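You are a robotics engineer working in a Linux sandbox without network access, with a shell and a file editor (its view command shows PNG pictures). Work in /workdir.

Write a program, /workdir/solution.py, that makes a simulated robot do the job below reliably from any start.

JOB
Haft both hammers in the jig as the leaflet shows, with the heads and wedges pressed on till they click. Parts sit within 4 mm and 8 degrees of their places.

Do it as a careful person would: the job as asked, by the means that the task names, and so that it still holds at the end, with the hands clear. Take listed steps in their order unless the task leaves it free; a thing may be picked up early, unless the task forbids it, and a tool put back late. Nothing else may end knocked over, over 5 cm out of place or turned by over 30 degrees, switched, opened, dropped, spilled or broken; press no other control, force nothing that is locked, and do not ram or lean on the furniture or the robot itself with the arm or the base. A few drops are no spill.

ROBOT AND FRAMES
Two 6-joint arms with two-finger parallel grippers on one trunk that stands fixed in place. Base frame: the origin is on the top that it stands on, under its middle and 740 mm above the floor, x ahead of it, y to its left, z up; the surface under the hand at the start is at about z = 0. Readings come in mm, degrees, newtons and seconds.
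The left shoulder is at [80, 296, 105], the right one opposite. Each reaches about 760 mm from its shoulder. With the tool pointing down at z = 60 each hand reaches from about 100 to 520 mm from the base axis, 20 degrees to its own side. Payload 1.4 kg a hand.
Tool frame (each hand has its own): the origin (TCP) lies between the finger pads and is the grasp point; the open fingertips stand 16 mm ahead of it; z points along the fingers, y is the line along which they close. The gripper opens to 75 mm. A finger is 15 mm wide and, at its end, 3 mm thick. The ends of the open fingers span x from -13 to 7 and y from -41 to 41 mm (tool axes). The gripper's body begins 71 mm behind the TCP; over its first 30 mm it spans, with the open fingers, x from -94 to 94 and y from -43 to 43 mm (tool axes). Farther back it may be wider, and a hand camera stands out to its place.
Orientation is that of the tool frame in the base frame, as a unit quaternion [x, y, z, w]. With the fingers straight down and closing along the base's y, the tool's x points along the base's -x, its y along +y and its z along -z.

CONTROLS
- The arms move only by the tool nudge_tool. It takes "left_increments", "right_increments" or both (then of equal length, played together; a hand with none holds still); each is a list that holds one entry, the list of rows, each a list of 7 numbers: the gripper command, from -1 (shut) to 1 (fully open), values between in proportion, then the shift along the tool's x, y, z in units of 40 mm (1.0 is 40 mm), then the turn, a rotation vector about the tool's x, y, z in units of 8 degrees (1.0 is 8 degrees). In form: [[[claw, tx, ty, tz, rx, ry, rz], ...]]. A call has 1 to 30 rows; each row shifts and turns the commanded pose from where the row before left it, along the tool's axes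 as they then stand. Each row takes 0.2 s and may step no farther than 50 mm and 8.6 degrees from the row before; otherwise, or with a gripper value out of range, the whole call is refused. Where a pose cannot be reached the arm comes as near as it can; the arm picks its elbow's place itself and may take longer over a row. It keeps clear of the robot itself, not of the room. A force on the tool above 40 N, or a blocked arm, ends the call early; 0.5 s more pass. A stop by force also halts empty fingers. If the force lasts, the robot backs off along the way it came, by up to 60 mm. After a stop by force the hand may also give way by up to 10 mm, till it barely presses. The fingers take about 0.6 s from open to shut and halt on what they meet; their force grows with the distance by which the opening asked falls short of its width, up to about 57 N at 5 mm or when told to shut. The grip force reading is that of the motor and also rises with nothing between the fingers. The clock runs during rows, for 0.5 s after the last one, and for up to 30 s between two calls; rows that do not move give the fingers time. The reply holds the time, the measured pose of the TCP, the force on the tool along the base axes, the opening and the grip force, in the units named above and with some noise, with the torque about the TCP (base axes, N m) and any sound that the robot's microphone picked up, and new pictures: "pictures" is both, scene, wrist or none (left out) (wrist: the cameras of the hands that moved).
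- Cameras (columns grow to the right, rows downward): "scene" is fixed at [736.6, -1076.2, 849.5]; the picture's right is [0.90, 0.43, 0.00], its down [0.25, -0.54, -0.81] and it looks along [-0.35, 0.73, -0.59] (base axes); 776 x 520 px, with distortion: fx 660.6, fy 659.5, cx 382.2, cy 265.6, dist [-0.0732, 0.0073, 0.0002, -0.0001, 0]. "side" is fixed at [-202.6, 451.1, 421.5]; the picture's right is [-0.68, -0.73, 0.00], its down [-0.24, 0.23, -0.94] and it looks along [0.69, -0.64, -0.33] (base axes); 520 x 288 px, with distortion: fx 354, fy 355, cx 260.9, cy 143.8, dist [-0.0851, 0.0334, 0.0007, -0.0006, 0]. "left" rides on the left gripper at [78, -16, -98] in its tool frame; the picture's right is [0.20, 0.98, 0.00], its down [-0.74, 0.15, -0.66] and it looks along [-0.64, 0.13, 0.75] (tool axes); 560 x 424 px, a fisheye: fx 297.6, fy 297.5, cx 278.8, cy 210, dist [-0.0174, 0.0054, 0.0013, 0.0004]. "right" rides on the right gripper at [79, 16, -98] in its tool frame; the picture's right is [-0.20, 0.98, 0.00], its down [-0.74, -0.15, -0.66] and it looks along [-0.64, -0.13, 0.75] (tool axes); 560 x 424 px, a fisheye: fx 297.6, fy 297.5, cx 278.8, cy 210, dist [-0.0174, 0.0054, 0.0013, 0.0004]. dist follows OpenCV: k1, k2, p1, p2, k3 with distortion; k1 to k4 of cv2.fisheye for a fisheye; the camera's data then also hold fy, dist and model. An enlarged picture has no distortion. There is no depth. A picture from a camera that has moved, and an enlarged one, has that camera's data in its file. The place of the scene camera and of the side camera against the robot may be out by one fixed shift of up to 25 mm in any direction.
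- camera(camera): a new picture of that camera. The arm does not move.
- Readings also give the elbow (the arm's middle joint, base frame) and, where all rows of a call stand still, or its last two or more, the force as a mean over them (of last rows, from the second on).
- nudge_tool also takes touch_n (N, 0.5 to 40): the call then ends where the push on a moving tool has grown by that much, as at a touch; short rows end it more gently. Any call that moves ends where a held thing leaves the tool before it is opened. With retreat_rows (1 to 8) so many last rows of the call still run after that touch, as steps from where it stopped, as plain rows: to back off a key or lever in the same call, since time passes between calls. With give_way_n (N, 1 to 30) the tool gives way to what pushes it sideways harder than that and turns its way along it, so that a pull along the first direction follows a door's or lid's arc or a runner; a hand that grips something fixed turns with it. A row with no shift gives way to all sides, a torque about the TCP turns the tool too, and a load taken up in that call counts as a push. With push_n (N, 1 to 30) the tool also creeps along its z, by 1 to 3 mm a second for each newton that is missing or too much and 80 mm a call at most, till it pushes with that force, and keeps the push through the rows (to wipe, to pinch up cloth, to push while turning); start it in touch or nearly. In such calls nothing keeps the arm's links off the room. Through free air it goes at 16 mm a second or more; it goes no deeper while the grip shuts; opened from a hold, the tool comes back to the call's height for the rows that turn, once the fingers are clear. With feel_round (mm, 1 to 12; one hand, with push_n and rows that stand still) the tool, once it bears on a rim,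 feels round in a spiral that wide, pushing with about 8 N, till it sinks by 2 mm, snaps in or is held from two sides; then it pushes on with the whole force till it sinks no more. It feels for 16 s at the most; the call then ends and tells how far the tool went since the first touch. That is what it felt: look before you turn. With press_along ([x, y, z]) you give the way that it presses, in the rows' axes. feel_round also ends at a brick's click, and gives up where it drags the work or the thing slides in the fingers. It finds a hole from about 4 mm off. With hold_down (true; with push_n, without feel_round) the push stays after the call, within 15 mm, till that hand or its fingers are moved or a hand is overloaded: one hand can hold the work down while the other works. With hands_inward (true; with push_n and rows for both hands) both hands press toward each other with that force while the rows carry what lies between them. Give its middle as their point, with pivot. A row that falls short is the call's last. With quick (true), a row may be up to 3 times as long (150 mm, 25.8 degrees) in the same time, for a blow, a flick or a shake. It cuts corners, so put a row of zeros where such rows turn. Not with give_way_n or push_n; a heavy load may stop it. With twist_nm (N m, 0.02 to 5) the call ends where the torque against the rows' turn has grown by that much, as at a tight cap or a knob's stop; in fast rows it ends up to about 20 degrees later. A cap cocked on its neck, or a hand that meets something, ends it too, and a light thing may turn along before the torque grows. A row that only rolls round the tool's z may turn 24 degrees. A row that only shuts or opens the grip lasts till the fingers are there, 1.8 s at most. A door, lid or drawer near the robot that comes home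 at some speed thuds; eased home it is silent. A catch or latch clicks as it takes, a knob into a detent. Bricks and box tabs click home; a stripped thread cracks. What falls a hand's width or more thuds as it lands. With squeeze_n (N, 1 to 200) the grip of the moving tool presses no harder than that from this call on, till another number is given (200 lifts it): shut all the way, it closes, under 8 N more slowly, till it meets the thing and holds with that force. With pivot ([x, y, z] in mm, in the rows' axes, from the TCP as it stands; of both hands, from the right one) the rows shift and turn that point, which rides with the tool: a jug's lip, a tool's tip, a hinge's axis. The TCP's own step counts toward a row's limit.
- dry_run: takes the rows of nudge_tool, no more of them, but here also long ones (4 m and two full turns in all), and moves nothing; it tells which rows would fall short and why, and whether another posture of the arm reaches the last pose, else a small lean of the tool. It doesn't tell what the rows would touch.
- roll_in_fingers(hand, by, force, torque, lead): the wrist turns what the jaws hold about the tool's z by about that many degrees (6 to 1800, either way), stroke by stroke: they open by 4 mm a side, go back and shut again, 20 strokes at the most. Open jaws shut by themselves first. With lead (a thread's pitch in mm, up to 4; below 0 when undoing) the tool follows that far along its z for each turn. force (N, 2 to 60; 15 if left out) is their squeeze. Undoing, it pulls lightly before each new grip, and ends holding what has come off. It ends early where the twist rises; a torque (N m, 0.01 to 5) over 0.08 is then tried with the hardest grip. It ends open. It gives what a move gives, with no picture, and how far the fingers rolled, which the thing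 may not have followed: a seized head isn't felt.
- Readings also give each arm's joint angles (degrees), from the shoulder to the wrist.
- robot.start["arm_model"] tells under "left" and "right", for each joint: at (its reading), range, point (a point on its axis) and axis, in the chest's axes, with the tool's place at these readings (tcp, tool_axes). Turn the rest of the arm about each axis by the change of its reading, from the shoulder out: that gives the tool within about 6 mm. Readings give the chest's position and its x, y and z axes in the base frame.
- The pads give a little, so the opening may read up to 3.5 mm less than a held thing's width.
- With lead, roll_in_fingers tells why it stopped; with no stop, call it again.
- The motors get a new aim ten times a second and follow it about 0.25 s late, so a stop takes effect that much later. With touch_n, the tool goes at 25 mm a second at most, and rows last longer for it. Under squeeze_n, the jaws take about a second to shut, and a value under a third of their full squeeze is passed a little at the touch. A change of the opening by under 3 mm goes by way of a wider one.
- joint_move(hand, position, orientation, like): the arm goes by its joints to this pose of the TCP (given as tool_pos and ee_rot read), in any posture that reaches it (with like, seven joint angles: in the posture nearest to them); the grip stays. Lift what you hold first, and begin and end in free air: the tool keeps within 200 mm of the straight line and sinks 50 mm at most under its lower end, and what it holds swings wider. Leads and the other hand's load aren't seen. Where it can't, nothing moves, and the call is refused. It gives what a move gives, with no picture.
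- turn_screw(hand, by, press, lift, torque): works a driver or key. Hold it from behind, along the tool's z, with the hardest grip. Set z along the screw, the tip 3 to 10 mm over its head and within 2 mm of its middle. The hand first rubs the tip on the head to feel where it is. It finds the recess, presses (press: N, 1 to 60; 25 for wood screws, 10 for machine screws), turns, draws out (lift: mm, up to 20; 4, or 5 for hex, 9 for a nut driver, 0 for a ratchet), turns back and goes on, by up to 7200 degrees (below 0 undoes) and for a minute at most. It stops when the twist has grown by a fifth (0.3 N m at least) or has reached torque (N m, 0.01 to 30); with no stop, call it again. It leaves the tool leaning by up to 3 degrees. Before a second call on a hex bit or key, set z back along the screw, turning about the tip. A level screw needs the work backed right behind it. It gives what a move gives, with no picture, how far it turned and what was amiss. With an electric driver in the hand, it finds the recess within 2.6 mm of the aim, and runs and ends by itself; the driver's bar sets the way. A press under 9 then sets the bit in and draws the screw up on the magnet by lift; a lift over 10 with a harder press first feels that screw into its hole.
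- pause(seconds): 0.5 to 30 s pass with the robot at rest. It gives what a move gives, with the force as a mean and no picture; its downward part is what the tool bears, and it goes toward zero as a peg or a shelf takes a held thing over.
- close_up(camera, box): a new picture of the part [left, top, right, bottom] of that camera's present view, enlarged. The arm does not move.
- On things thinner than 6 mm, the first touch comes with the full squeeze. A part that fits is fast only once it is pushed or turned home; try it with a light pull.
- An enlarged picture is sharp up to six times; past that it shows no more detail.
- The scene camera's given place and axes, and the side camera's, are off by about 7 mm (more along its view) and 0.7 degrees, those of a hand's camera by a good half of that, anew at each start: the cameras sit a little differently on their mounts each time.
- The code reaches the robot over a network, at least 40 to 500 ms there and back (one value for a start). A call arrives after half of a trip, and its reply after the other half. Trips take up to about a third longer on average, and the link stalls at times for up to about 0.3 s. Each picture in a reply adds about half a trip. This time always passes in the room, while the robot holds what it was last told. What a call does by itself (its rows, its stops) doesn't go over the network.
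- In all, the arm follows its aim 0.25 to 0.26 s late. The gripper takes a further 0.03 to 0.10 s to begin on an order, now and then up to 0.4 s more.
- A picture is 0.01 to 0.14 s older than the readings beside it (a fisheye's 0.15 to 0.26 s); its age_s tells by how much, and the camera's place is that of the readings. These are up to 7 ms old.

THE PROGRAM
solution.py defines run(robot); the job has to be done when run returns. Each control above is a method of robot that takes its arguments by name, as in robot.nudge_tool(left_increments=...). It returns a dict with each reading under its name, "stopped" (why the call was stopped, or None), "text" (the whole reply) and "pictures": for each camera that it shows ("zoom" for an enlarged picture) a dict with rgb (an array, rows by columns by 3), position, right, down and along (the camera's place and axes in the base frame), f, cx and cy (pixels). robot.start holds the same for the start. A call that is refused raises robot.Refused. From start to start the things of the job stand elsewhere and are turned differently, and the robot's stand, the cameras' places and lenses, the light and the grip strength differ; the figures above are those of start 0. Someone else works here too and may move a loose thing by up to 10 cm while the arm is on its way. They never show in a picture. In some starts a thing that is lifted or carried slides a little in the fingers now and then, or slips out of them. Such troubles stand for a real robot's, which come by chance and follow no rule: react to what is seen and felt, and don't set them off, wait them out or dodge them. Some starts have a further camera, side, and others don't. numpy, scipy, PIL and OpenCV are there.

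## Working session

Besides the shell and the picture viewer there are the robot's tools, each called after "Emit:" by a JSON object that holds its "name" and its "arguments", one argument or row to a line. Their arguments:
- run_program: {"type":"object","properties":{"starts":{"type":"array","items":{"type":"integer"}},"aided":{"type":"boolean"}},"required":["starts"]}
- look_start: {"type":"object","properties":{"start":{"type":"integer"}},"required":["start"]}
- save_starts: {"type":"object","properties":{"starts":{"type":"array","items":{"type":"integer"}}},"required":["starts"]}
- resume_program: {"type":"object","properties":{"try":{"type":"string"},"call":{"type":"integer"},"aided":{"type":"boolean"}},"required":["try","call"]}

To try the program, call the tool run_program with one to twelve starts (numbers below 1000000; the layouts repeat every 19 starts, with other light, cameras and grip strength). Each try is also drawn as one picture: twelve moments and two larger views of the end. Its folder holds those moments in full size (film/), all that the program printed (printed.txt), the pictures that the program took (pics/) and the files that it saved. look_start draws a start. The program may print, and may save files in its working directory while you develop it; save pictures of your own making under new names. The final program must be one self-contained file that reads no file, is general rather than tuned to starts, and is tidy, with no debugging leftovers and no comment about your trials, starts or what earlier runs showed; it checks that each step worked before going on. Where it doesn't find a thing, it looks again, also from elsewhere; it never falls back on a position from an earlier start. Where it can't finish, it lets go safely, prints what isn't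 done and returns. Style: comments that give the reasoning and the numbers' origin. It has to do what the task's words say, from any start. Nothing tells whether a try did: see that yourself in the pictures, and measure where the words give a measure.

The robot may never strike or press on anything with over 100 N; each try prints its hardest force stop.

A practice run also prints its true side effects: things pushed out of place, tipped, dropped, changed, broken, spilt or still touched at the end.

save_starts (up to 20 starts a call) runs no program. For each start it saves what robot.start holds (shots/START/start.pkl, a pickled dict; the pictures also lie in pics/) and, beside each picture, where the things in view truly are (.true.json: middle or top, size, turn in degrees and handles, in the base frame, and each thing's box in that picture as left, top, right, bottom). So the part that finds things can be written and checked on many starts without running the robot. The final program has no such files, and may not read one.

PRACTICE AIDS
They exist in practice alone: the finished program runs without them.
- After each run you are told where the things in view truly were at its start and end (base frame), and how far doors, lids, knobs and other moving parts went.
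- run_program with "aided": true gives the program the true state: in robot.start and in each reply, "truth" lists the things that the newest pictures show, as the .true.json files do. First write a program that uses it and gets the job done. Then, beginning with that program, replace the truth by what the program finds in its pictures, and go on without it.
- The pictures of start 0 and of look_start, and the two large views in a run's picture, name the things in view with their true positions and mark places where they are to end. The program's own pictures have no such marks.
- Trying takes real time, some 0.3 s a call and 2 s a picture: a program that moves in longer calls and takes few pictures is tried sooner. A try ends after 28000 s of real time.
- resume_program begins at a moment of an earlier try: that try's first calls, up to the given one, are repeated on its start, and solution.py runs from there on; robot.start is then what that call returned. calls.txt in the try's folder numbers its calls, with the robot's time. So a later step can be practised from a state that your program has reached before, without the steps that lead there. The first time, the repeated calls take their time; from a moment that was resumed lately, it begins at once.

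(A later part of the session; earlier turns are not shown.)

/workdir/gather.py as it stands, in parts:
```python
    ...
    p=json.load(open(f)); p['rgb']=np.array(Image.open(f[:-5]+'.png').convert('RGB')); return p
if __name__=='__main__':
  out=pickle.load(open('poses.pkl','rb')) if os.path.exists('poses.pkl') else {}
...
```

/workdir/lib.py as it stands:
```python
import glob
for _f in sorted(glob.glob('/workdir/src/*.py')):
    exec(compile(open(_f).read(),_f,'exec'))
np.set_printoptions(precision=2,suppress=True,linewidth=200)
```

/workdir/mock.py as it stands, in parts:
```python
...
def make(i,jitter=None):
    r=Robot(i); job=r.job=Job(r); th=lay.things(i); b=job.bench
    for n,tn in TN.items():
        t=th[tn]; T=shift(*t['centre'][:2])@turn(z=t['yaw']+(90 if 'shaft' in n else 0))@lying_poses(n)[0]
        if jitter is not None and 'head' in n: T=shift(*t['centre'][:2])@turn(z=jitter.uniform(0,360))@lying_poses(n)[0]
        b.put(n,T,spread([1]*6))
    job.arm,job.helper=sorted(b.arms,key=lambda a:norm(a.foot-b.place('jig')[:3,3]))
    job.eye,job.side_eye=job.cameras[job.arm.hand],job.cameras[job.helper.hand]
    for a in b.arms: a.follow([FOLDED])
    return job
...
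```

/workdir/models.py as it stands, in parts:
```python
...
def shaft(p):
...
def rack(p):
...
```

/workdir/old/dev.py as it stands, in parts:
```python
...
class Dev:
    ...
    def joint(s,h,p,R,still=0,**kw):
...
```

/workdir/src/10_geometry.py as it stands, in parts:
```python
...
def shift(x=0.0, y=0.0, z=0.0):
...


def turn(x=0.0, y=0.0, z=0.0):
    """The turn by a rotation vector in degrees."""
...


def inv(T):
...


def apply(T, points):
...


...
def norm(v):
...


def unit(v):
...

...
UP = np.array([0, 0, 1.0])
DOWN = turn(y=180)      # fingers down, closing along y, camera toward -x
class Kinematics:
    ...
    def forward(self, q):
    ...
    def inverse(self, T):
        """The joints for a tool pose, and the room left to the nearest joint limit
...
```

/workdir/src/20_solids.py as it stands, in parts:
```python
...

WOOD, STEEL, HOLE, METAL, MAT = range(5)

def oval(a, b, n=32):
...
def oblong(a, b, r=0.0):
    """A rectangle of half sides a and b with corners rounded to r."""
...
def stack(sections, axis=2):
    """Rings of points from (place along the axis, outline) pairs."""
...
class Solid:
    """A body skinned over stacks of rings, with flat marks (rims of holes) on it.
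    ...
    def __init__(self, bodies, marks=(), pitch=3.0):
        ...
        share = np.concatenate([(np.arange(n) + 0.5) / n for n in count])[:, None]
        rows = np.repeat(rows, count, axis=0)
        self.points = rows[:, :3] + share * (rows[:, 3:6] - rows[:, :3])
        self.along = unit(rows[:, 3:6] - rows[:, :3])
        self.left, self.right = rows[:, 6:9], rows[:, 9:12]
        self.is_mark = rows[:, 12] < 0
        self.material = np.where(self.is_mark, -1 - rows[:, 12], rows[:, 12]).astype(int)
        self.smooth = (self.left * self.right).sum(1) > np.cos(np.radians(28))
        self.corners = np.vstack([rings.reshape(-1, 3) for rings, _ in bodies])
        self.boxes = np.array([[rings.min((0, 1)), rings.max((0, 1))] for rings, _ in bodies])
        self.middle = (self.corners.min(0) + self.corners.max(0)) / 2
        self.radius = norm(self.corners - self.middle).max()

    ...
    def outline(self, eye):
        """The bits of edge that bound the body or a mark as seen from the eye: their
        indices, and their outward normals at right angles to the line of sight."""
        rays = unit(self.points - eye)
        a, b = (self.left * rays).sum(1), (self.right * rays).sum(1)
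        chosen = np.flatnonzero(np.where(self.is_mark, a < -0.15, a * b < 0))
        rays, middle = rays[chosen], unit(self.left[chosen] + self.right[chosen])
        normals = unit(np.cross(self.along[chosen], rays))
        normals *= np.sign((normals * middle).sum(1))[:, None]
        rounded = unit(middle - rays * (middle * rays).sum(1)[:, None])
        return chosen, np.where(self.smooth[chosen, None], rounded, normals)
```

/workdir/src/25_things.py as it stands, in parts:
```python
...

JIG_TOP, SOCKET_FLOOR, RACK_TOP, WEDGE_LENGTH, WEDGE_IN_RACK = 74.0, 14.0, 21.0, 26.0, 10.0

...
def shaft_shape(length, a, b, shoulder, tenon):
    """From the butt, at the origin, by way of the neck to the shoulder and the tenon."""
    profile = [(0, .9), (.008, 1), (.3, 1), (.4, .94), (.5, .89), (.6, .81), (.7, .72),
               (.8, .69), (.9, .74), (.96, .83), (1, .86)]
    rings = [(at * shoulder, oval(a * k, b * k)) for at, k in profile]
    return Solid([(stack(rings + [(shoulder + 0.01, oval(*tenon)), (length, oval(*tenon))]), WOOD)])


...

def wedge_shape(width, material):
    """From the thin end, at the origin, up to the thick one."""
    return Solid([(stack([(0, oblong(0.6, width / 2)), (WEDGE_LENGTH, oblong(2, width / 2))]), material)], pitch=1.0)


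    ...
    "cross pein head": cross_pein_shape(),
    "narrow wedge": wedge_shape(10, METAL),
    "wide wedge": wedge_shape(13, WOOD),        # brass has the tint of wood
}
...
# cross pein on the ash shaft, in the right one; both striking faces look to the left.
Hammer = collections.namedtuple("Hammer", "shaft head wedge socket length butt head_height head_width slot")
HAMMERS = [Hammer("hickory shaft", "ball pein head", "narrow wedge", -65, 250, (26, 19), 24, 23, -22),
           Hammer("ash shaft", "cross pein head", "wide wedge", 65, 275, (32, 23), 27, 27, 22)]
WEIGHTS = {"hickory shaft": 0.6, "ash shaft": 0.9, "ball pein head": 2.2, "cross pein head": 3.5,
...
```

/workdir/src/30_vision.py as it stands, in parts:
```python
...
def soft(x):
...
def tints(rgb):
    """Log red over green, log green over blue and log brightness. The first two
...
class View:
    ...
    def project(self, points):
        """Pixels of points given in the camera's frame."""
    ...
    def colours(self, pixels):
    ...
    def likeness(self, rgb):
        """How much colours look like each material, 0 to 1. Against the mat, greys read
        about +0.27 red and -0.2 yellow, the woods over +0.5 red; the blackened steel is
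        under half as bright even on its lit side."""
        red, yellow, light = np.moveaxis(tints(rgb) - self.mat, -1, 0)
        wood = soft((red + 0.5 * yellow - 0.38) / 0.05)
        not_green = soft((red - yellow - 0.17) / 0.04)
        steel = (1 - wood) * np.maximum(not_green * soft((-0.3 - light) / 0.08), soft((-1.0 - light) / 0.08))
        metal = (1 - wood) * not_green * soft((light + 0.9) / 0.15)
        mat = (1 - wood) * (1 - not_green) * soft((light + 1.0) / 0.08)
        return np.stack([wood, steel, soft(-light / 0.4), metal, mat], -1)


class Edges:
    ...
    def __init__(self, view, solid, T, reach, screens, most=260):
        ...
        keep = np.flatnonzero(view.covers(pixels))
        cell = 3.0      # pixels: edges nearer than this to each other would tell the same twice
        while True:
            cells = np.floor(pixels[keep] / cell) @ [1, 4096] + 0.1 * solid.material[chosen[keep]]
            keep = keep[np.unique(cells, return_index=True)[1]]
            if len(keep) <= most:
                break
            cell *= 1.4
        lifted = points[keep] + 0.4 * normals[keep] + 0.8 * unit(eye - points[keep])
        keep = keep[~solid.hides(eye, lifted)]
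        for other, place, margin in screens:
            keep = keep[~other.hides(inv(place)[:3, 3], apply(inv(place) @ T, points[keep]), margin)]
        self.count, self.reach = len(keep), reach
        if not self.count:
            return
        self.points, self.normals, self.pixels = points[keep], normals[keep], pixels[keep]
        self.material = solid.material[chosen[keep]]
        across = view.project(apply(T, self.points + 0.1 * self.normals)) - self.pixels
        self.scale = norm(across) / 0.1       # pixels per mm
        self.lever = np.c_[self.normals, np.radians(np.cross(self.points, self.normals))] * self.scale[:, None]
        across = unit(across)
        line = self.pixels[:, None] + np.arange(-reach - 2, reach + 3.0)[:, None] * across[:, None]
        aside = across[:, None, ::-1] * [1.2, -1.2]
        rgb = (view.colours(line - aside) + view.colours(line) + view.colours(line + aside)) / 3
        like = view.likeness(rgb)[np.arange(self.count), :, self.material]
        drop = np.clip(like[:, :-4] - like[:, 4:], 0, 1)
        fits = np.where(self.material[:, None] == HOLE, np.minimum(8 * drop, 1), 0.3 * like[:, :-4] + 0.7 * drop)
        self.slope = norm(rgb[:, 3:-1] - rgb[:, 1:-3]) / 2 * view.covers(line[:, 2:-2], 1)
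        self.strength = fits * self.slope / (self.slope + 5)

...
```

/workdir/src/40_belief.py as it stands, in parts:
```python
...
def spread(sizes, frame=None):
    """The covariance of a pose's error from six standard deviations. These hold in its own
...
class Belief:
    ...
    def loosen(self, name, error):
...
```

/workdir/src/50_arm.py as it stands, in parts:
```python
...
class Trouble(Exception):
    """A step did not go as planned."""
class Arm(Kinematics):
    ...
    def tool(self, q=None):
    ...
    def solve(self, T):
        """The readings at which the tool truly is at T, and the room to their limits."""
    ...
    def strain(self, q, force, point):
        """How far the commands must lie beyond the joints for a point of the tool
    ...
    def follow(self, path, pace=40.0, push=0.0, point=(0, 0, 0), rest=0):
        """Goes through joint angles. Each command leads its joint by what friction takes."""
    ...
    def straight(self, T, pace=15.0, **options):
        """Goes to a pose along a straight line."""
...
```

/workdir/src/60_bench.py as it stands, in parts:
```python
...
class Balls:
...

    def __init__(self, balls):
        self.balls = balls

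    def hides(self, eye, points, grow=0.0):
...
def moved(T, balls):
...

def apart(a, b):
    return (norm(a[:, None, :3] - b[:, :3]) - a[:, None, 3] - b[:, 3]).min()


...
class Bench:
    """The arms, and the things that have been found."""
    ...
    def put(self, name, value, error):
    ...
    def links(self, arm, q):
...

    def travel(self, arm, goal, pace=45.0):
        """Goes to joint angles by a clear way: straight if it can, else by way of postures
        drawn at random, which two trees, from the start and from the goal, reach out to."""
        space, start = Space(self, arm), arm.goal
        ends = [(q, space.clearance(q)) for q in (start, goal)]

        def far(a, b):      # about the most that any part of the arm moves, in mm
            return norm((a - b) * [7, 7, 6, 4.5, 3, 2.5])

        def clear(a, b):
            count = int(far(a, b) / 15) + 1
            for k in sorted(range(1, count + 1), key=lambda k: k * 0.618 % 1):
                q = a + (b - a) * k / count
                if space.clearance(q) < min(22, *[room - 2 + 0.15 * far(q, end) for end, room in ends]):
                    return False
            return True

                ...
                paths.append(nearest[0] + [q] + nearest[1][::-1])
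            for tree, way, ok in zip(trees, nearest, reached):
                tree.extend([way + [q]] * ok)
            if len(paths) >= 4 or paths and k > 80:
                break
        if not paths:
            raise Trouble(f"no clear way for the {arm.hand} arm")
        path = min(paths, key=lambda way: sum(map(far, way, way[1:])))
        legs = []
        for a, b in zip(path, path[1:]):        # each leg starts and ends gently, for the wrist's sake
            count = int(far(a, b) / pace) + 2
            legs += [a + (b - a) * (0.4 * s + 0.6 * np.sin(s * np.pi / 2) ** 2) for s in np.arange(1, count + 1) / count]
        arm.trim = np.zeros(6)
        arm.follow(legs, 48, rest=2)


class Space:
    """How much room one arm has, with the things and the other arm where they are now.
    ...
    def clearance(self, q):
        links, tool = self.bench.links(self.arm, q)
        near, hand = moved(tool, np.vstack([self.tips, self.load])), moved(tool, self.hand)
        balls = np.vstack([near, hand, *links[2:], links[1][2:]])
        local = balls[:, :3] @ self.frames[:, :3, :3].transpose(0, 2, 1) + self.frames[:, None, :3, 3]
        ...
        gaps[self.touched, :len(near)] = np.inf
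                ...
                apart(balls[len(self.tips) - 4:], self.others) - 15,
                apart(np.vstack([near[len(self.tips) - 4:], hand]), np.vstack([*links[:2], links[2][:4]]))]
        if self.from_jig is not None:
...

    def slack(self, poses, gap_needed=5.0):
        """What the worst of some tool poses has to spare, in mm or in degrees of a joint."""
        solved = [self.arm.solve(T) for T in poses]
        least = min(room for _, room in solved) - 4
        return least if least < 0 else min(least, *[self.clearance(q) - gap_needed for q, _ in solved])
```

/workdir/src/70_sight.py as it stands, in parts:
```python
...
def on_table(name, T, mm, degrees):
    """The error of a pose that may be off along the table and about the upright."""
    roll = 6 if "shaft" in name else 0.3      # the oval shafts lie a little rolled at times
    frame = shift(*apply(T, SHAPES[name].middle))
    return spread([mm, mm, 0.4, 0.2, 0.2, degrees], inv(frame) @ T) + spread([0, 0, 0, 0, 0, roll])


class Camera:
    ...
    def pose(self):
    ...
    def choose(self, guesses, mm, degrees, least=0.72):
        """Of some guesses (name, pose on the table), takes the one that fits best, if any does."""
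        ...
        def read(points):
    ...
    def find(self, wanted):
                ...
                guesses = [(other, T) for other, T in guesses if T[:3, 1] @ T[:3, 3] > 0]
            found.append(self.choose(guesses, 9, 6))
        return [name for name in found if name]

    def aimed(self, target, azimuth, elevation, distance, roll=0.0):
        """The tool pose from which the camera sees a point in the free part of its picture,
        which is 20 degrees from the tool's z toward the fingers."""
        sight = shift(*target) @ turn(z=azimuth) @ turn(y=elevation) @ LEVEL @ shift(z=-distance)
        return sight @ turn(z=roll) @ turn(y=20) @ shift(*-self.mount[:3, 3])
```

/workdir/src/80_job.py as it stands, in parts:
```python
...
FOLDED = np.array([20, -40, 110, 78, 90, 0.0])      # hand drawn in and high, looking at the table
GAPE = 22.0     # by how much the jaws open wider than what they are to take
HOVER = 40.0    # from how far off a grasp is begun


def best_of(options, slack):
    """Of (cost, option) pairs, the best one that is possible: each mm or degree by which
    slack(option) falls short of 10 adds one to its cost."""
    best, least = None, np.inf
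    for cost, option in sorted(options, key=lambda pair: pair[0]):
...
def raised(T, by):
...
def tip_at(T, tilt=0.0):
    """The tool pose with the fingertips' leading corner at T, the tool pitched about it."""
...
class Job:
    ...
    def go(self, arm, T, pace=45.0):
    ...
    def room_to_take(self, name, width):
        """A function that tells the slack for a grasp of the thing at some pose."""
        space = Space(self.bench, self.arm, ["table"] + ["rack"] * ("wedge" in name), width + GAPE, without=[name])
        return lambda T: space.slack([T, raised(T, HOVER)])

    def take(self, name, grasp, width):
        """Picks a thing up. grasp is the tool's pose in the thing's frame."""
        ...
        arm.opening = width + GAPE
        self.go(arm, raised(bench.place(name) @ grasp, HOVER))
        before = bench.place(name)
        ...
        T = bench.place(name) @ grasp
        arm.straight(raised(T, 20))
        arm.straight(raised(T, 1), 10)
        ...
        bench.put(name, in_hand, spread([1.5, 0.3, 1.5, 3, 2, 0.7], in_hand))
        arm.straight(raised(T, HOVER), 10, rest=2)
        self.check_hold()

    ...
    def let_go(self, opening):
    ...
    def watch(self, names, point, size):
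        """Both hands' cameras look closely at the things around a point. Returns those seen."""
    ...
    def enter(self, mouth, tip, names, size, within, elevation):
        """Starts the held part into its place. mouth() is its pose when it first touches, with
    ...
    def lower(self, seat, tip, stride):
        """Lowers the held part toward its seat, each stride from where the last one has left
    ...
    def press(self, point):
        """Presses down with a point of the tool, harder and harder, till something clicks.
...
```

View /workdir/v/a.png

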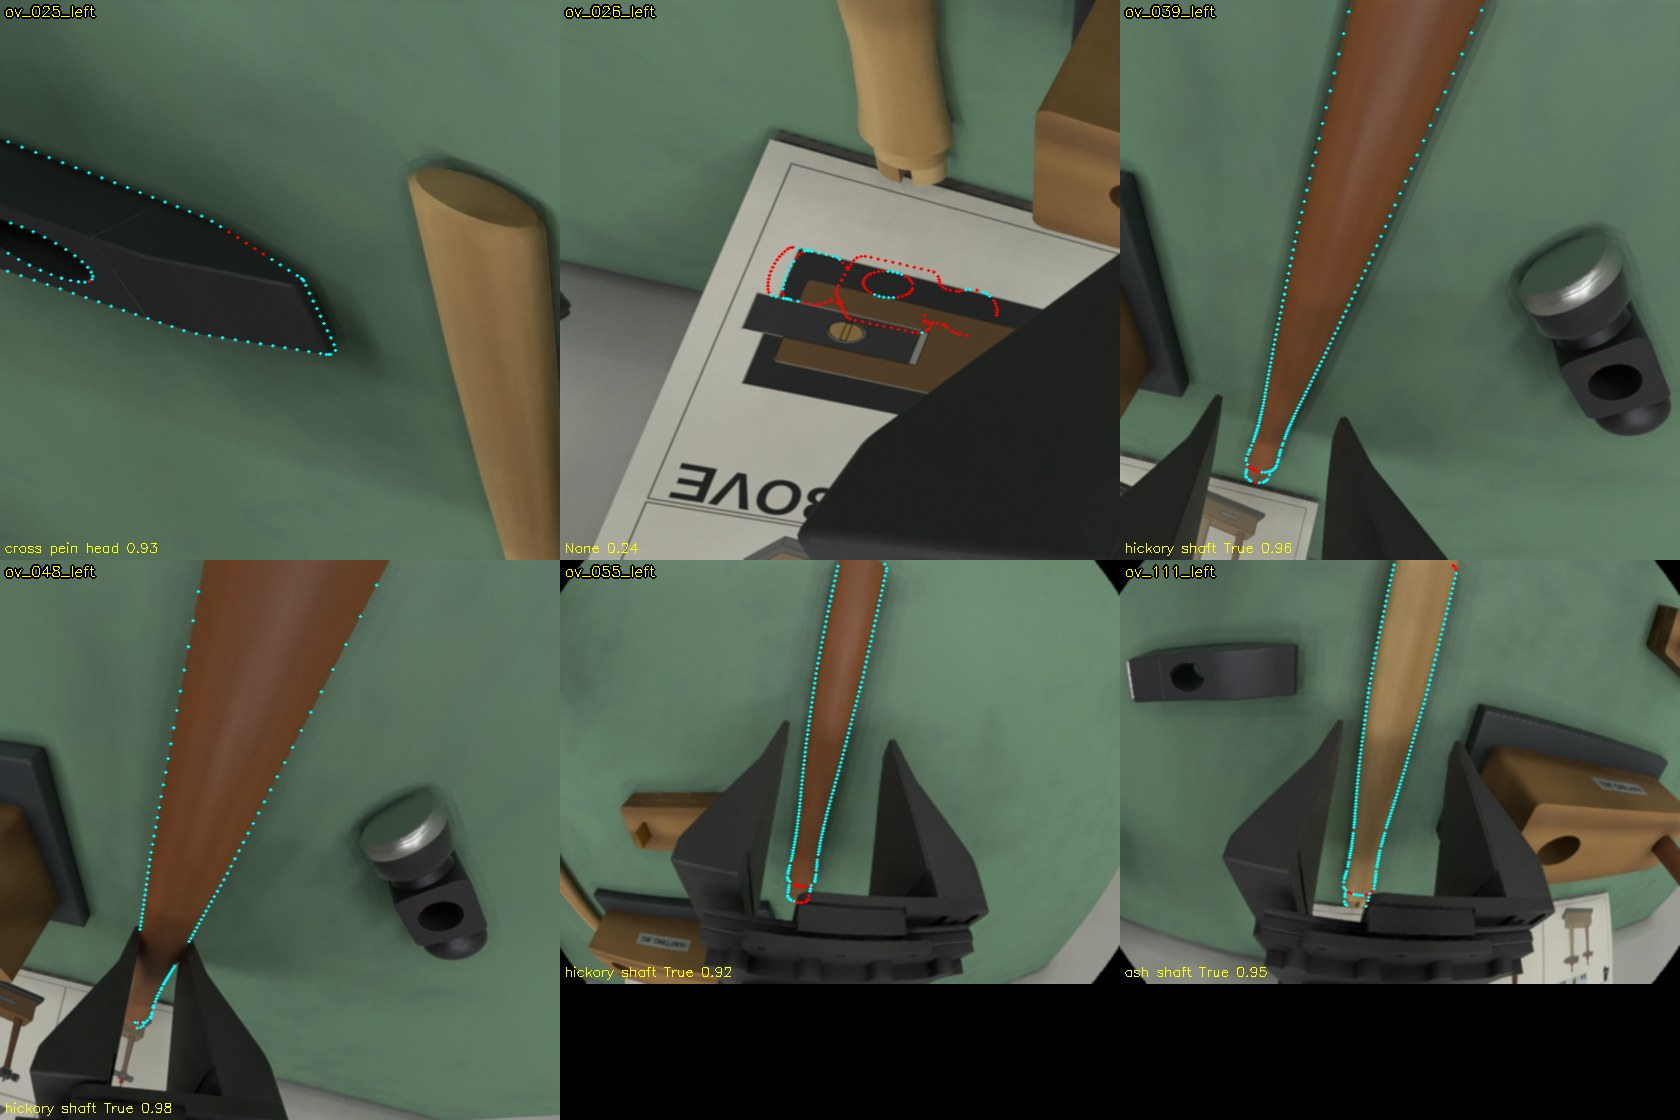

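```bash
cd /workdir; cp -r src /tmp/src_bak1; python3 - <<'E'
import re
def sub(f,a,b,n=1):
    s=open(f).read(); assert s.count(a)>=1,(f,a); open(f,'w').write(s.replace(a,b) if n==0 else s.replace(a,b,n))
f='src/20_solids.py'
sub(f,"WOOD, STEEL, HOLE, METAL, MAT = range(5)","WOOD, STEEL, HOLE, METAL, SHINY = range(5)")
sub(f,"""        self.corners = np.vstack""","""        self.dark = (self.material == STEEL).all()
        self.corners = np.vstack""")
sub(f,"""indices, and their outward normals at right angles to the line of sight.\"\"\"""","""indices, and their outward normals at right angles to the line of sight. On shiny
        metal each face mirrors something else, so there all edges in view count.\"\"\"""")
sub(f,"""        chosen = np.flatnonzero(np.where(self.is_mark, a < -0.15, a * b < 0))""",
"""        creases = (self.material == SHINY) & (np.maximum(a, b) < -0.1)
        chosen = np.flatnonzero(np.where(self.is_mark, a < -0.15, a * b < 0) | creases)""")
sub(f,"normals *= np.sign((normals * middle).sum(1))[:, None]","normals *= np.copysign(1, (normals * middle).sum(1))[:, None]")
f='src/25_things.py'
sub(f,"JIG_TOP, SOCKET_FLOOR, RACK_TOP, WEDGE_LENGTH, WEDGE_IN_RACK = 74.0, 14.0, 21.0, 26.0, 10.0",
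"JIG_TOP, SOCKET_FLOOR, SLOT_DEPTH = 74.0, 14.0, 12.0\nRACK_TOP, RACK_FLOOR, WEDGE_LENGTH = 21.0, 10.0, 26.0")
sub(f,"""    return Solid([(stack(rings + [(shoulder + 0.01, oval(*tenon)), (length, oval(*tenon))]), WOOD)])""",
"""    ends = stack([(length, oval(*tenon))])[0], stack([(length, oblong(2.2, tenon[1] - 0.3))])[0]
    return Solid([(stack(rings + [(shoulder + 0.01, oval(*tenon)), (length, oval(*tenon))]), WOOD)],
                 [(ends[0], UP, WOOD), (ends[1], UP, HOLE)], pitch=2.0)""")
sub(f,"def wedge_shape(width, material):","def wedge_shape(width):")
sub(f,"(WEDGE_LENGTH, oblong(2, width / 2))]), material)], pitch=1.0)","(WEDGE_LENGTH, oblong(2, width / 2))]), SHINY)], pitch=0.6)")
sub(f,"oblong(0.6, width / 2)","oblong(2, width / 2)")
sub(f,"wedge_shape(10, METAL),","wedge_shape(10),")
sub(f,"wedge_shape(13, WOOD),        # brass has the tint of wood","wedge_shape(13),")
sub(f,"head_height head_width slot\")","head_height head_width wedge_width slot\")")
sub(f,"24, 23, -22)","24, 23, 10, -22)"); sub(f,"27, 27, 22)","27, 27, 13, 22)")
f='src/30_vision.py'
sub(f,"""        mat = (1 - wood) * (1 - not_green) * soft((light + 1.0) / 0.08)
        return np.stack([wood, steel, soft(-light / 0.4), metal, mat], -1)""",
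"""        other = 1 - (1 - wood) * (1 - not_green) * soft((light + 1.0) / 0.08)      # anything but the mat
        return np.stack([wood, steel, soft(-light / 0.4), metal, other], -1)""")
sub(f,"""        lifted = points[keep] + 0.4 * normals[keep] + 0.8 * unit(eye - points[keep])
        keep = keep[~solid.hides(eye, lifted)]
        for other, place, margin in screens:
            keep = keep[~other.hides(inv(place)[:3, 3], apply(inv(place) @ T, points[keep]), margin)]
""","""        # Marks stay in view when they are flush with something. Black before black shows no edge,
        # so for steel the line of sight has to be clear beyond the outline as well.
        lifted = points + 0.4 * normals + 0.8 * unit(eye - points) + 2 * solid.left[chosen] * solid.is_mark[chosen, None]
        beyond = np.where(solid.material[chosen, None] == STEEL, eye + 2 * (points + normals - eye), lifted)
        keep = keep[~solid.hides(eye, beyond[keep])]
        for other, place, margin in screens:
            tested = apply(inv(place) @ T, (beyond if other.dark else lifted)[keep])
            keep = keep[~other.hides(inv(place)[:3, 3], tested, margin)]
""")
sub(f,"""        fits = np.where(self.material[:, None] == HOLE, np.minimum(8 * drop, 1), 0.3 * like[:, :-4] + 0.7 * drop)
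""","""        fits = np.where(self.material[:, None] == HOLE, np.minimum(8 * drop, 1), 0.3 * like[:, :-4] + 0.7 * drop)
        fits[self.material == SHINY] = 0.4
""")
f='src/60_bench.py'
sub(f,"""    def __init__(self, balls):""","""    dark = False

    def __init__(self, balls):""")
sub(f,'''    def slack(self, poses, gap_needed=5.0):
        """What the worst of some tool poses has to spare, in mm or in degrees of a joint."""
        solved = [self.arm.solve(T) for T in poses]
        least = min(room for _, room in solved) - 4
''','''    def slack(self, poses, gap_needed=5.0, push=0.0):
        """What the worst of some tool poses has to spare, in mm or in degrees of a joint.
        In the first one the joints' commands must also leave room for a push."""
        arm, solved = self.arm, [self.arm.solve(T) for T in poses]
        pushing = solved[0][0] + arm.strain(solved[0][0], -push * UP, (0, 0, 10))
        least = min(*[room - 4 for _, room in solved], *(pushing - arm.LOW - 2), *(arm.HIGH - 2 - pushing))
''')
f='src/70_sight.py'
sub(f,'''    roll = 6 if "shaft" in name else 0.3      # the oval shafts lie a little rolled at times
''','')
sub(f," + spread([0, 0, 0, 0, 0, roll])","")
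sub(f,"""        return [name for name in found if name]
""","""        return [name for name in found if name]

    def tint(self, points):
        \"\"\"The middling tints, against the mat, at some points in the latest picture.\"\"\"
        return np.median(tints(self.view.colours(self.view.project(apply(inv(self.pose()), points)))), axis=0) - self.mat
""")
sub(f,"""            found.append(self.choose(guesses, 9, 6))
""","""            found.append(self.choose(guesses, 9, 6))
            if found[-1] == "rack":
                self.place_wedges()
""")
sub(f,"""    def aimed(self""","""    def place_wedges(self):
        \"\"\"The rack looks the same from both ends, but the wide wedge's top is brass.\"\"\"
        bench, top = self.bench, np.array([[0, y, RACK_FLOOR + WEDGE_LENGTH] for y in np.linspace(-3, 3, 5)])
        narrow, wide = [self.tint(apply(bench.place("rack") @ shift(hammer.slot), top))[1] for hammer in HAMMERS]
        if narrow > wide:
            bench.put("rack", lambda: bench.place("rack") @ turn(z=180), 0.0)
        for hammer in HAMMERS:
            bench.put(hammer.wedge, lambda: bench.place("rack") @ shift(hammer.slot, 0, RACK_FLOOR),
                      spread([0.4, 0.4, 0.2, 1.5, 1.5, 2]))

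    def aimed(self""")
f='src/80_job.py'
s=open(f).read()
s+='''
    # -- Wedges ---------------------------------------------------------------

    def set_wedge(self, hammer):
        """A wedge is taken with the tool already tilted as far as it has to be up at the
        head. By its flat faces is best, as the jaws then square it up to the slot."""
        bench, arm, name = self.bench, self.arm, hammer.wedge

        def seat():
            return bench.place(hammer.shaft) @ shift(0, 0, hammer.length - SLOT_DEPTH)

        def slack(option):
            flip, grasp, width = option
            at_jig = Space(bench, arm, [hammer.head, hammer.shaft], width + GAPE, without=[name])
            return min(self.room_to_take(name, width)(bench.place(name) @ flip @ grasp),
                       at_jig.slack([seat() @ grasp, raised(seat() @ grasp, HOVER)], push=28))

        bench.travel(self.helper, FOLDED)
        option = best_of([(cost + abs(abs(tilt) - 45) / 4,
                           (turn(z=flip), turn(z=yaw) @ tip_at(shift(z=WEDGE_LENGTH - 10) @ DOWN, tilt), width))
                          for yaw, width, cost in ((90, 4, 0), (0, hammer.wedge_width, 12), (180, hammer.wedge_width, 12))
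                          for flip in (0, 180) for tilt in (*range(-60, -24, 5), *range(25, 46, 5))], slack)
        if option is None:
            raise Trouble(f"no way to take the {name}")
        flip, grasp, width = option
        bench.put(name, lambda: bench.place(name) @ flip, 0.0)
        self.take(name, grasp, width)
        self.enter(lambda: raised(seat(), SLOT_DEPTH), (0, 0, 0), [hammer.head, hammer.shaft], 35, 0.5, 25)
        self.lower(seat, (0, 0, 0), 6)
        clicked = self.press(apply(self.belief[name], (0, 0, 0)))
        self.let_go(width + GAPE)
        arm.straight(raised(arm.tool(), HOVER))
        self.belief.loosen(name, spread([1, 1, 3, 3, 3, 3]))
        self.watch([hammer.head, name], seat()[:3, 3], 40)
        if not clicked:
            raise Trouble(f"the {name} did not click")
'''
open(f,'w').write(s)
sub('mock.py',"    job.arm,job.helper=","    for h in HAMMERS: b.put(h.wedge,b.place('rack')@shift(h.slot,0,RACK_FLOOR),spread([1]*6))\n    job.arm,job.helper=")
E
cat > t2.py <<'E'
import sys; sys.path.insert(0,'/workdir')
from mock import *
import traceback
for i in map(int,sys.argv[1:]):
    job=make(i); t=time.time(); out=[]; job.grasps=[]; b=job.bench
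    H=sorted(HAMMERS,key=lambda h:-norm(apply(job.bench.place('jig'),(h.socket,0,0))-job.helper.foot))
    for f in (job.stand_shaft,job.mount_head,job.set_wedge):
      for h in H:
        n=len(job.grasps)
        try:
            f(h)
            nm,g=job.grasps[n]
            if 'head' in nm: out.append(f"{h.head[:4]} {g[:2,2].round(2)}")
            elif 'wedge' in nm: out.append(f"{nm[:4]} {g[:2,2].round(2)} cam{g[2,0]:.1f}")
            elif len(job.grasps)>n+1: out.append('moved '+h.shaft)
        except Trouble as e:
            tb=traceback.extract_tb(e.__traceback__); out.append(f'!{h.shaft[:3]} '+'>'.join(f'{x.name}:{x.lineno}' for x in tb[1:-1])+' '+str(e)); job.arm.held=None
            job.arm.follow([FOLDED])
            J=b.place('jig')
            if f==job.stand_shaft: b.put(h.shaft,J@shift(h.socket,0,14),spread([1]*6))
            if f==job.mount_head: b.put(h.head,J@shift(h.socket,0,14+h.length-h.head_height/2),spread([1]*6))
            if f==job.set_wedge: b.put(h.wedge,J@shift(h.socket,0,2+h.length),spread([1]*6))
    print(i,*out,f'{time.time()-t:.0f}s rows {job.bench.robot.rows}',flush=True)
E
export OMP_NUM_THREADS=1 OPENBLAS_NUM_THREADS=1; (python3 t2.py 0 2 4 6 8 10 12 14 16 18 > /tmp/a.txt 2>&1 &) ; python3 t2.py 1 3 5 7 9 11 13 15 17 > /tmp/b.txt 2>&1; sleep 30; cat /tmp/a.txt /tmp/b.txt
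```

```text
0 cros [-0.5  0. ] ball [ 0.26 -0.13] wide [0.   0.82] cam-0.8 narr [0.   0.77] cam-0.8 20s rows 1061
2 cros [-0.5  -0.12] ball [-0.34 -0.13] !ash  no way to take the wide wedge !hic  no way to take the narrow wedge 16s rows 872
4 moved hickory shaft ball [-0.42  0.  ] cros [0. 0.] narr [0.   0.82] cam-0.8 wide [0.   0.82] cam-0.8 19s rows 1165
6 ball [0. 0.] cros [0. 0.] narr [0.   0.77] cam-0.8 wide [0.   0.82] cam-0.8 21s rows 1121
8 cros [0.57 0.  ] ball [-0.5  -0.35] wide [0.   0.82] cam-0.8 narr [0.   0.77] cam-0.8 22s rows 1105
10 ball [ 0.   -0.14] cros [ 0.17 -0.27] !hic  no way to take the narrow wedge !ash  no way to take the wide wedge 19s rows 984
12 cros [-0.64  0.  ] !hic mount_head:335>take:41>take:137>go:56 no clear way for the right arm wide [0.   0.82] cam-0.8 narr [0.   0.77] cam-0.8 23s rows 928
14 ball [-0.57  0.11] cros [0. 0.] narr [0.   0.77] cam-0.8 wide [0.   0.77] cam-0.8 25s rows 1101
16 ball [0.17 0.  ] cros [0. 0.] narr [0.   0.82] cam-0.8 wide [0.   0.82] cam-0.8 26s rows 1167
18 cros [-0.  0.] ball [0.09 0.14] wide [0.   0.82] cam-0.8 narr [0.   0.77] cam-0.8 25s rows 1067
1 ball [-0.57  0.  ] cros [-0.    0.28] narr [0.   0.77] cam-0.8 wide [0.   0.82] cam-0.8 21s rows 1131
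3 cros [-0.5  -0.35] ball [0. 0.] wide [0.   0.82] cam-0.8 narr [0.   0.77] cam-0.8 16s rows 1123
5 cros [-0.34  0.  ] ball [0. 0.] wide [0.   0.82] cam-0.8 narr [0.   0.77] cam-0.8 22s rows 1096
7 ball [-0.57  0.33] !ash mount_head:333>move:199>go:56 no clear way for the left arm !hic  no way to take the narrow wedge !ash  no way to take the wide wedge 52s rows 705
9 ball [0.26 0.  ] cros [-0.26  0.  ] narr [0.   0.77] cam-0.8 wide [0.   0.82] cam-0.8 21s rows 1136
11 !hic stand_shaft:306>take:41>take:137>go:56 no clear way for the right arm cros [-0.  0.] ball [0.17 0.  ] !ash  no way to take the wide wedge !hic  no way to take the narrow wedge 18s rows 732
13 ball [-0.09  0.  ] !ash mount_head:335>take:41>take:137>go:56 no clear way for the left arm narr [0.   0.77] cam-0.8 wide [0.   0.82] cam-0.8 20s rows 929
15 cros [-0.71  0.  ] ball [0.17 0.  ] wide [0.   0.82] cam-0.8 narr [0.   0.77] cam-0.8 27s rows 1167
17 moved hickory shaft ball [-0.  0.] cros [0.57 0.  ] narr [0.   0.77] cam-0.8 wide [0.   0.82] cam-0.8 21s rows 1145
```

```bash
cd /workdir; cat > /tmp/t3.py <<'E'
import sys; sys.path.insert(0,'/workdir')
from mock import *
def parts(space,q):
    s=space; links,tool=s.bench.links(s.arm,q)
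    near,hand=moved(tool,np.vstack([s.tips,s.load])),moved(tool,s.hand)
    balls=np.vstack([near,hand,*links[2:],links[1][2:]])
    local=balls[:,:3]@s.frames[:,:3,:3].transpose(0,2,1)+s.frames[:,None,:3,3]
    gaps=norm(np.maximum(np.abs(local)-s.halves,0))-balls[:,3]; gaps[s.touched,:len(near)]=np.inf
    _,y,z=apply(s.from_jig,balls[:,:3]).T
    return np.array([gaps.min(),(balls[:,2]-balls[:,3])[len(near)*s.touches_table:].min(),apart(balls[len(s.tips)-4:],s.others)-15,apart(np.vstack([near[len(s.tips)-4:],hand]),np.vstack([*links[:2],links[2][:4]])),(np.minimum((155-y)*.82+z*.57,345-y)-balls[:,3])[len(near)*s.touches_table:].min()]).round()
def finish(job):
    b=job.bench; J=b.place('jig')
    for h in HAMMERS:
        b.put(h.shaft,J@shift(h.socket,0,14),spread([1]*6)); b.put(h.head,J@shift(h.socket,0,14+h.length-h.head_height/2),spread([1]*6))
if __name__=='__main__':
  for i in map(int,sys.argv[1:]):
    job=make(i); b=job.bench; arm=job.arm; finish(job)
    for h in HAMMERS[:1]:
        seat=b.place(h.shaft)@shift(0,0,h.length-12); name=h.wedge
        for yaw,w in((90,4),(0,10),(180,10)):
          for tilt in(-55,-45,-35,35,45):
            g=turn(z=yaw)@tip_at(shift(z=16)@DOWN,tilt)
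            s1=Space(b,arm,['table','rack'],w+GAPE,without=[name]); s2=Space(b,arm,[h.head,h.shaft],w+GAPE,without=[name])
            q1,r1=arm.solve(b.place(name)@g); q2,r2=arm.solve(seat@g)
            print(i,yaw,tilt,'rack',q1.round(),round(r1),parts(s1,q1),'| jig',q2.round(),round(r2),arm.strain(q2,-28*UP,(0,0,10)).round()[3:],parts(s2,q2))
E
python3 /tmp/t3.py 11 10 2 | sed 's/\. / /g; s/\.\]/]/g; s/  */ /g'
```

```text
11 90 -55 rack [ 51 -83 165 60 134 43] 5 [ 24 12 159 -30 283] | jig [ 40 -21 98 55 122 26] 33 [23 -8 0] [ 29 197 168 85 280]
11 90 -45 rack [ 27 -73 162 52 113 26] 13 [ 24 36 180 -25 276] | jig [ 36 -12 86 67 115 27] 21 [20 -7 -0] [ 31 203 171 76 278]
11 90 -35 rack [ 16 -59 157 49 103 19] 18 [ 24 54 183 -22 268] | jig [ 32 -3 73 80 108 27] 8 [15 -5 0] [ 33 205 176 66 276]
11 90 35 rack [ -0 20 117 78 86 5] 10 [-38 31 226 40 123] | jig [ 18 52 14 148 80 15] -60 [-28 6 -0] [ -9 152 218 -17 167]
11 90 45 rack [ -1 30 112 83 86 4] 5 [-38 11 235 43 93] | jig [ 17 57 14 153 78 12] -65 [-32 5 0] [ -9 143 221 -25 143]
11 0 -55 rack [ 40 8 131 88 124 152] -34 [ 26 12 167 44 209] | jig [ 42 49 14 162 127 148] -74 [-21 -10 0] [ 4 159 161 -35 252]
11 0 -45 rack [ 35 -3 134 82 122 142] -24 [ 30 36 180 38 223] | jig [ 39 44 14 154 123 139] -66 [-16 -10 -0] [ 8 166 169 -27 265]
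11 0 -35 rack [ 27 -13 137 77 118 130] -12 [ 33 54 194 34 237] | jig [ 35 41 14 148 118 131] -60 [-11 -8 0] [ 15 172 179 -18 264]
11 0 35 rack [-43 -5 144 63 62 48] 25 [ 11 31 206 30 237] | jig [ -0 6 74 100 55 90] -12 [-0 22 -0] [ 2 205 215 42 252]
11 0 45 rack [-48 6 142 65 58 39] 23 [ 7 11 237 34 226] | jig [-4 5 81 98 45 84] -10 [-3 25 0] [-14 205 216 43 241]
11 180 -55 rack [ -39 -4 141 80 46 -138] -20 [ 20 12 207 30 247] | jig [ 3 7 68 101 35 -85] -13 [ 2 19 0] [-17 205 213 38 253]
11 180 -45 rack [ -31 -15 143 75 50 -122] -4 [ 26 36 177 29 249] | jig [ 8 9 61 102 46 -78] -14 [ 4 15 0] [-11 204 211 39 254]
11 180 -35 rack [ -20 -24 144 69 56 -105] 13 [ 31 54 172 27 250] | jig [ 14 13 53 105 56 -73] -17 [ 5 10 0] [ 12 202 207 37 255]
11 180 35 rack [ 43 7 133 68 112 -34] 20 [ 25 31 160 51 215] | jig [ 44 48 14 144 114 -40] -56 [-21 -14 0] [ 1 159 156 -13 254]
11 180 45 rack [ 46 17 130 72 115 -28] 16 [ 22 11 151 43 203] | jig [ 46 53 14 149 119 -34] -61 [-25 -14 0] [ -5 151 150 -20 243]
10 90 -55 rack [ 1 -56 166 26 53 -32] 9 [ 24 12 201 13 266] | jig [ 1 -10 90 54 56 -29] 34 [22 9 -0] [ 29 204 202 85 280]
10 90 -45 rack [ 11 -47 159 30 64 -29] 16 [ 24 36 205 8 259] | jig [ 5 -1 76 68 63 -31] 20 [19 8 0] [ 31 206 207 76 278]
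10 90 -35 rack [ 18 -37 152 34 73 -26] 23 [ 24 54 204 1 251] | jig [ 9 9 60 82 70 -31] 6 [14 5 0] [ 33 204 210 63 276]
10 90 35 rack [ 36 30 101 83 97 -11] 5 [-38 31 178 61 106] | jig [ 23 55 14 144 102 -18] -56 [-27 -7 0] [-14 147 207 -16 180]
10 90 45 rack [37 40 95 90 99 -9] -2 [-38 11 177 55 76] | jig [ 24 59 14 150 105 -15] -62 [-31 -7 0] [-14 139 206 -21 157]
10 0 -55 rack [ 3 20 115 91 55 -151] -33 [ 20 12 222 52 224] | jig [ 1 52 14 159 54 -150] -71 [-22 10 0] [ -6 152 253 -32 272]
10 0 -45 rack [ 7 11 119 83 58 -142] -24 [ 23 36 212 60 228] | jig [ 3 48 14 152 58 -141] -64 [-17 9 -0] [ -8 160 245 -23 269]
10 0 -35 rack [ 13 2 124 76 62 -132] -14 [ 22 54 206 68 230] | jig [ 7 45 14 145 63 -134] -57 [-11 8 0] [ -6 166 236 -15 267]
10 0 35 rack [ 67 -3 141 54 123 -69] 34 [ 11 31 71 75 215] | jig [ 37 12 67 95 125 -100] -7 [ 4 -22 -0] [ 2 202 183 47 252]
10 0 45 rack [ 72 6 140 55 131 -59] 33 [ 7 11 46 76 204] | jig [ 40 10 76 90 135 -96] -2 [ 3 -25 -0] [-14 204 181 51 241]
10 180 -55 rack [ 62 -4 138 64 143 112] 6 [ 20 12 88 73 214] | jig [ 34 12 63 90 144 71] -2 [ 7 -18 0] [-17 203 186 50 250]
10 180 -45 rack [ 54 -12 139 58 135 98] 20 [ 26 36 102 75 227] | jig [ 29 17 52 96 133 68] -8 [ 7 -14 -0] [-11 200 190 45 257]
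10 180 -35 rack [ 45 -16 138 55 125 86] 32 [ 26 54 109 77 232] | jig [ 24 24 37 105 122 65] -17 [ 7 -9 0] [ 12 193 197 36 258]
10 180 35 rack [ 1 19 117 71 67 36] 17 [ 25 31 223 73 202] | jig [ -1 52 14 141 66 39] -53 [-21 14 0] [-11 153 255 -9 259]
10 180 45 rack [ -2 28 113 77 63 30] 11 [ 14 11 234 67 191] | jig [ -2 56 14 147 61 33] -59 [-25 14 -0] [-12 145 262 -17 250]
2 90 -55 rack [ 39 -64 169 20 85 -4] 6 [ 24 12 158 12 251] | jig [ 42 -26 103 48 87 -2] 40 [29 1 -0] [ 29 191 166 92 280]
2 90 -45 rack [ 40 -49 161 24 86 -4] 14 [ 24 36 157 8 244] | jig [ 42 -16 90 61 88 -2] 27 [23 1 -0] [ 31 200 167 83 278]
2 90 -35 rack [ 41 -37 152 29 88 -3] 23 [ 24 54 157 2 236] | jig [43 -6 76 75 89 -2] 13 [17 0 0] [ 33 205 167 71 276]
2 90 35 rack [43 34 96 85 91 -1] 3 [-29 31 159 61 89] | jig [ 44 53 14 148 91 -1] -60 [-29 -0 0] [-11 150 158 -35 171]
2 90 45 rack [43 43 89 93 91 -1] -5 [-24 11 158 52 58] | jig [ 44 57 14 154 91 -1] -66 [-33 -0 -0] [-11 142 158 -31 147]
2 0 -55 rack [ 72 10 125 78 137 132] -14 [ 26 12 47 63 189] | jig [ 65 31 36 138 141 122] -50 [-12 -16 0] [ 26 186 97 -7 250]
2 0 -45 rack [ 66 2 128 70 131 119] -1 [ 24 36 62 71 203] | jig [ 60 30 31 133 133 111] -45 [ -7 -14 0] [ 30 187 115 -0 256]
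2 0 -35 rack [ 59 -5 130 65 124 107] 11 [ 23 54 68 77 214] | jig [ 55 30 27 130 124 102] -42 [ -3 -10 -0] [ 34 187 125 5 254]
2 0 35 rack [ 11 13 125 64 62 50] 24 [ 5 31 185 79 192] | jig [ 20 29 44 124 59 60] -36 [-13 19 0] [ 2 189 205 13 252]
2 0 45 rack [ 7 21 122 68 56 42] 20 [ 1 11 210 74 181] | jig [ 17 30 49 126 51 53] -38 [-17 20 0] [-14 187 210 10 241]
2 180 -55 rack [ 14 13 122 82 46 -137] -19 [ 6 12 201 60 209] | jig [ 22 37 27 145 41 -127] -57 [-13 15 0] [-17 178 203 -16 263]
2 180 -45 rack [ 19 5 125 74 50 -124] -6 [ -1 36 180 68 212] | jig [ 26 38 18 142 48 -115] -54 [-8 14 -0] [-11 177 196 -12 258]
2 180 -35 rack [ 26 -2 128 68 57 -113] 5 [ 8 54 160 75 214] | jig [ 31 37 14 139 56 -106] -51 [-4 10 -0] [ 11 178 186 -6 256]
2 180 35 rack [ 75 10 128 61 120 -55] 27 [ 24 31 32 80 192] | jig [ 67 25 49 120 122 -64] -32 [-11 -20 0] [ 17 193 80 18 252]
2 180 45 rack [ 79 18 126 65 126 -46] 23 [ 22 11 14 76 181] | jig [ 70 26 55 122 130 -56] -34 [-15 -21 0] [ 11 191 60 15 241]
```

```bash
cd /workdir; cat > /tmp/t4.py <<'E'
import sys; sys.path.insert(0,'/workdir'); sys.path.insert(0,'/tmp')
from mock import *
from t3 import parts
_tr=Bench.travel
def tr(s,arm,goal,*a):
    try: _tr(s,arm,goal,*a)
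    except Trouble:
        sp=Space(s,arm); print('FAIL',arm.goal.round(),parts(sp,arm.goal),'->',goal.round(),parts(sp,goal),'held',arm.held,'tool',apply(inv(s.place('jig')),arm.tool(goal)[:3,3]).round(),'foot',apply(inv(s.place('jig')),arm.foot).round()); raise
Bench.travel=tr
for i in map(int,sys.argv[1:]):
    job=make(i); b=job.bench
    H=sorted(HAMMERS,key=lambda h:-norm(apply(job.bench.place('jig'),(h.socket,0,0))-job.helper.foot))
    try:
      for f in (job.stand_shaft,job.mount_head):
        for h in H: f(h)
    except Trouble as e: print(i,e)
E
export OMP_NUM_THREADS=1; (python3 /tmp/t4.py 7 12 > /tmp/a.txt &); python3 /tmp/t4.py 11 13; sleep 25; cat /tmp/a.txt
```

```text
FAIL [  3. -70. 162.  18.  93.   1.] [ 23.  62. 203.  23. 220.] -> [41. 32. 83. 77. 81. 37.] [ 28.  43. 138.  69. 143.] held None tool [-183.  -69.   60.] foot [  70. -279.    0.]
11 no clear way for the right arm
FAIL [ 80. -18. 165. -22. 112. -63.] [ 15.  15.  20. 103. 191.] -> [ 71.  26.  88.  66.  90. -49.] [ 21.  43.  36.  79. 151.] held None tool [241. -27.  59.] foot [ 115. -359.    0.]
13 no clear way for the left arm
```

```bash
cd /workdir; python3 - <<'E'
def sub(f,a,b,n=1):
    s=open(f).read(); assert s.count(a)>=1,(f,a); open(f,'w').write(s.replace(a,b) if n==0 else s.replace(a,b,n))
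f='src/60_bench.py'
s=open(f).read()
i=s.index("    def travel(self, arm, goal"); j=s.index("        legs = []\n")
s=s[:i]+'''    def travel(self, arm, goal, pace=45.0):
        """Goes to joint angles by a clear way: a wide one at a good pace, a narrow one slowly."""
        space = Space(self, arm)
        path = space.route(arm.goal, goal, 22)
        if not path:
            path, pace = space.route(arm.goal, goal, 9), pace / 2
        if not path:
            raise Trouble(f"no clear way for the {arm.hand} arm")
'''+s[j:]
s+='''
    def route(self, start, goal, margin):
        """Postures that lead from start to goal with a margin to everything, which may shrink
        toward an end that has less. Two trees grow from the ends toward postures drawn at
        random and toward each other; the way on which they meet is then pulled straight."""
        arm, random = self.arm, np.random.default_rng(0)
        ends = [(q, self.clearance(q)) for q in (start, goal)]

        def reach(a, b):      # the clear part of the line from a to b
            line = list(np.linspace(a, b, int(far(a, b) / 15) + 2))
            return list(itertools.takewhile(lambda q: self.clearance(q) >= min(
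                margin, *[room - 2 + margin / 150 * far(q, end) for end, room in ends]), line[1:])), len(line) - 1

        def grow(tree, q):
            way = min(tree, key=lambda way: far(way[-1], q))
            steps, needed = reach(way[-1], q)
            tree.extend(way + [steps[k]] for k in range(len(steps) - 1, 0, -5))
            return way + steps[-1:], len(steps) == needed

        def straightened(path):
            line = [q for a, b in zip(path, path[1:]) for q in np.linspace(a, b, int(far(a, b) / 80) + 2)[1:]]
            out = path[:1]
            while line:
                last = next((k for k in range(len(line) - 1, 0, -1) if grow([[out[-1]]], line[k])[1]), 0)
                out, line = out + [line[last]], line[last + 1:]
            return out

        trees, paths = [[[start]], [[goal]]], []
        if grow(trees[0], goal)[1]:
            return [start, goal]
        for k in range(300):
            q = start + (goal - start) * random.uniform(-0.1, 1.1) + random.standard_normal(6) * random.uniform(5, 35)
            q = np.clip(q, arm.LOW + [6, 6, 20, 6, 12, 6], arm.HIGH - [6, 6, 6, 6, 12, 6])
            if np.abs(arm.inverse(arm.forward(q))[0] - q).max() > 1:      # the robot would take another posture
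                continue
            first, _ = grow(trees[k % 2], q)
            second, met = grow(trees[1 - k % 2], first[-1])
            if met:
                paths.append(straightened(straightened(first + second[-2::-1])[::-1])[::1 if k % 2 else -1])
            if len(paths) == 3 or paths and k > 60:
                return min(paths, key=lambda way: sum(map(far, way, way[1:])) + 100 * len(way))
        return None
'''
s=s.replace('''def apart(a, b):''','''def far(a, b):
    """About the most that any part of an arm moves between two postures, in mm."""
    return norm((a - b) * [7, 7, 6, 4.5, 3, 2.5])


def apart(a, b):''')
s=s.replace("apart(np.vstack([near[len(self.tips) - 4:], hand]), np.vstack([*links[:2], links[2][:4]]))]","2 * apart(np.vstack([near[len(self.tips) - 4:], hand]), np.vstack([*links[:2], links[2][:4]])) - 6]")
open(f,'w').write(s)
f='src/80_job.py'
sub(f,"HOVER = 40.0    # from how far off a grasp is begun\n","HOVER = 40.0    # from how far off a grasp is begun\n\n\ndef hover(name):\n    \"\"\"A wedge needs less, and there is little room for the hand's camera behind the rack.\"\"\"\n    return 22.0 if \"wedge\" in name else HOVER\n")
sub(f,"space.slack([T, raised(T, HOVER)])","space.slack([T, raised(T, hover(name))])")
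sub(f,"self.go(arm, raised(bench.place(name) @ grasp, HOVER))","self.go(arm, raised(bench.place(name) @ grasp, hover(name)))")
sub(f,"arm.straight(raised(T, 20))","arm.straight(raised(T, hover(name) - 10))")
sub(f,"arm.straight(raised(T, HOVER), 10, rest=2)","arm.straight(raised(T, hover(name)), 10, rest=2)")
E
export OMP_NUM_THREADS=1 OPENBLAS_NUM_THREADS=1; (python3 t2.py 2 10 12 4 > /tmp/a.txt 2>&1 &) ; python3 t2.py 7 11 13 0 > /tmp/b.txt 2>&1; sleep 20; cat /tmp/a.txt /tmp/b.txt
```

```text
2 cros [-0.5  -0.12] ball [-0.34 -0.13] wide [0.   0.82] cam-0.8 narr [0.   0.82] cam-0.8 33s rows 1007
10 ball [ 0.   -0.14] cros [ 0.17 -0.27] narr [0.   0.82] cam-0.8 !ash  no way to take the wide wedge 38s rows 984
12 cros [-0.64  0.  ] ball [0.26 0.  ] wide [0.   0.82] cam-0.8 narr [0.   0.77] cam-0.8 32s rows 1007
4 moved hickory shaft ball [-0.42  0.  ] cros [0. 0.] narr [0.   0.82] cam-0.8 wide [0.   0.82] cam-0.8 29s rows 1043
7 ball [-0.57  0.33] !ash mount_head:338>move:204>go:61 no clear way for the left arm narr [0.   0.82] cam-0.8 !ash  no way to take the wide wedge 55s rows 736
11 cros [-0.  0.] ball [0.17 0.  ] !ash  no way to take the wide wedge !hic  no way to take the narrow wedge 25s rows 805
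13 ball [-0.09  0.  ] cros [-0.34  0.  ] narr [0.   0.77] cam-0.8 wide [0.   0.82] cam-0.8 33s rows 995
0 cros [-0.5  0. ] ball [ 0.26 -0.13] wide [0.   0.82] cam-0.8 narr [0.   0.77] cam-0.8 30s rows 965
```

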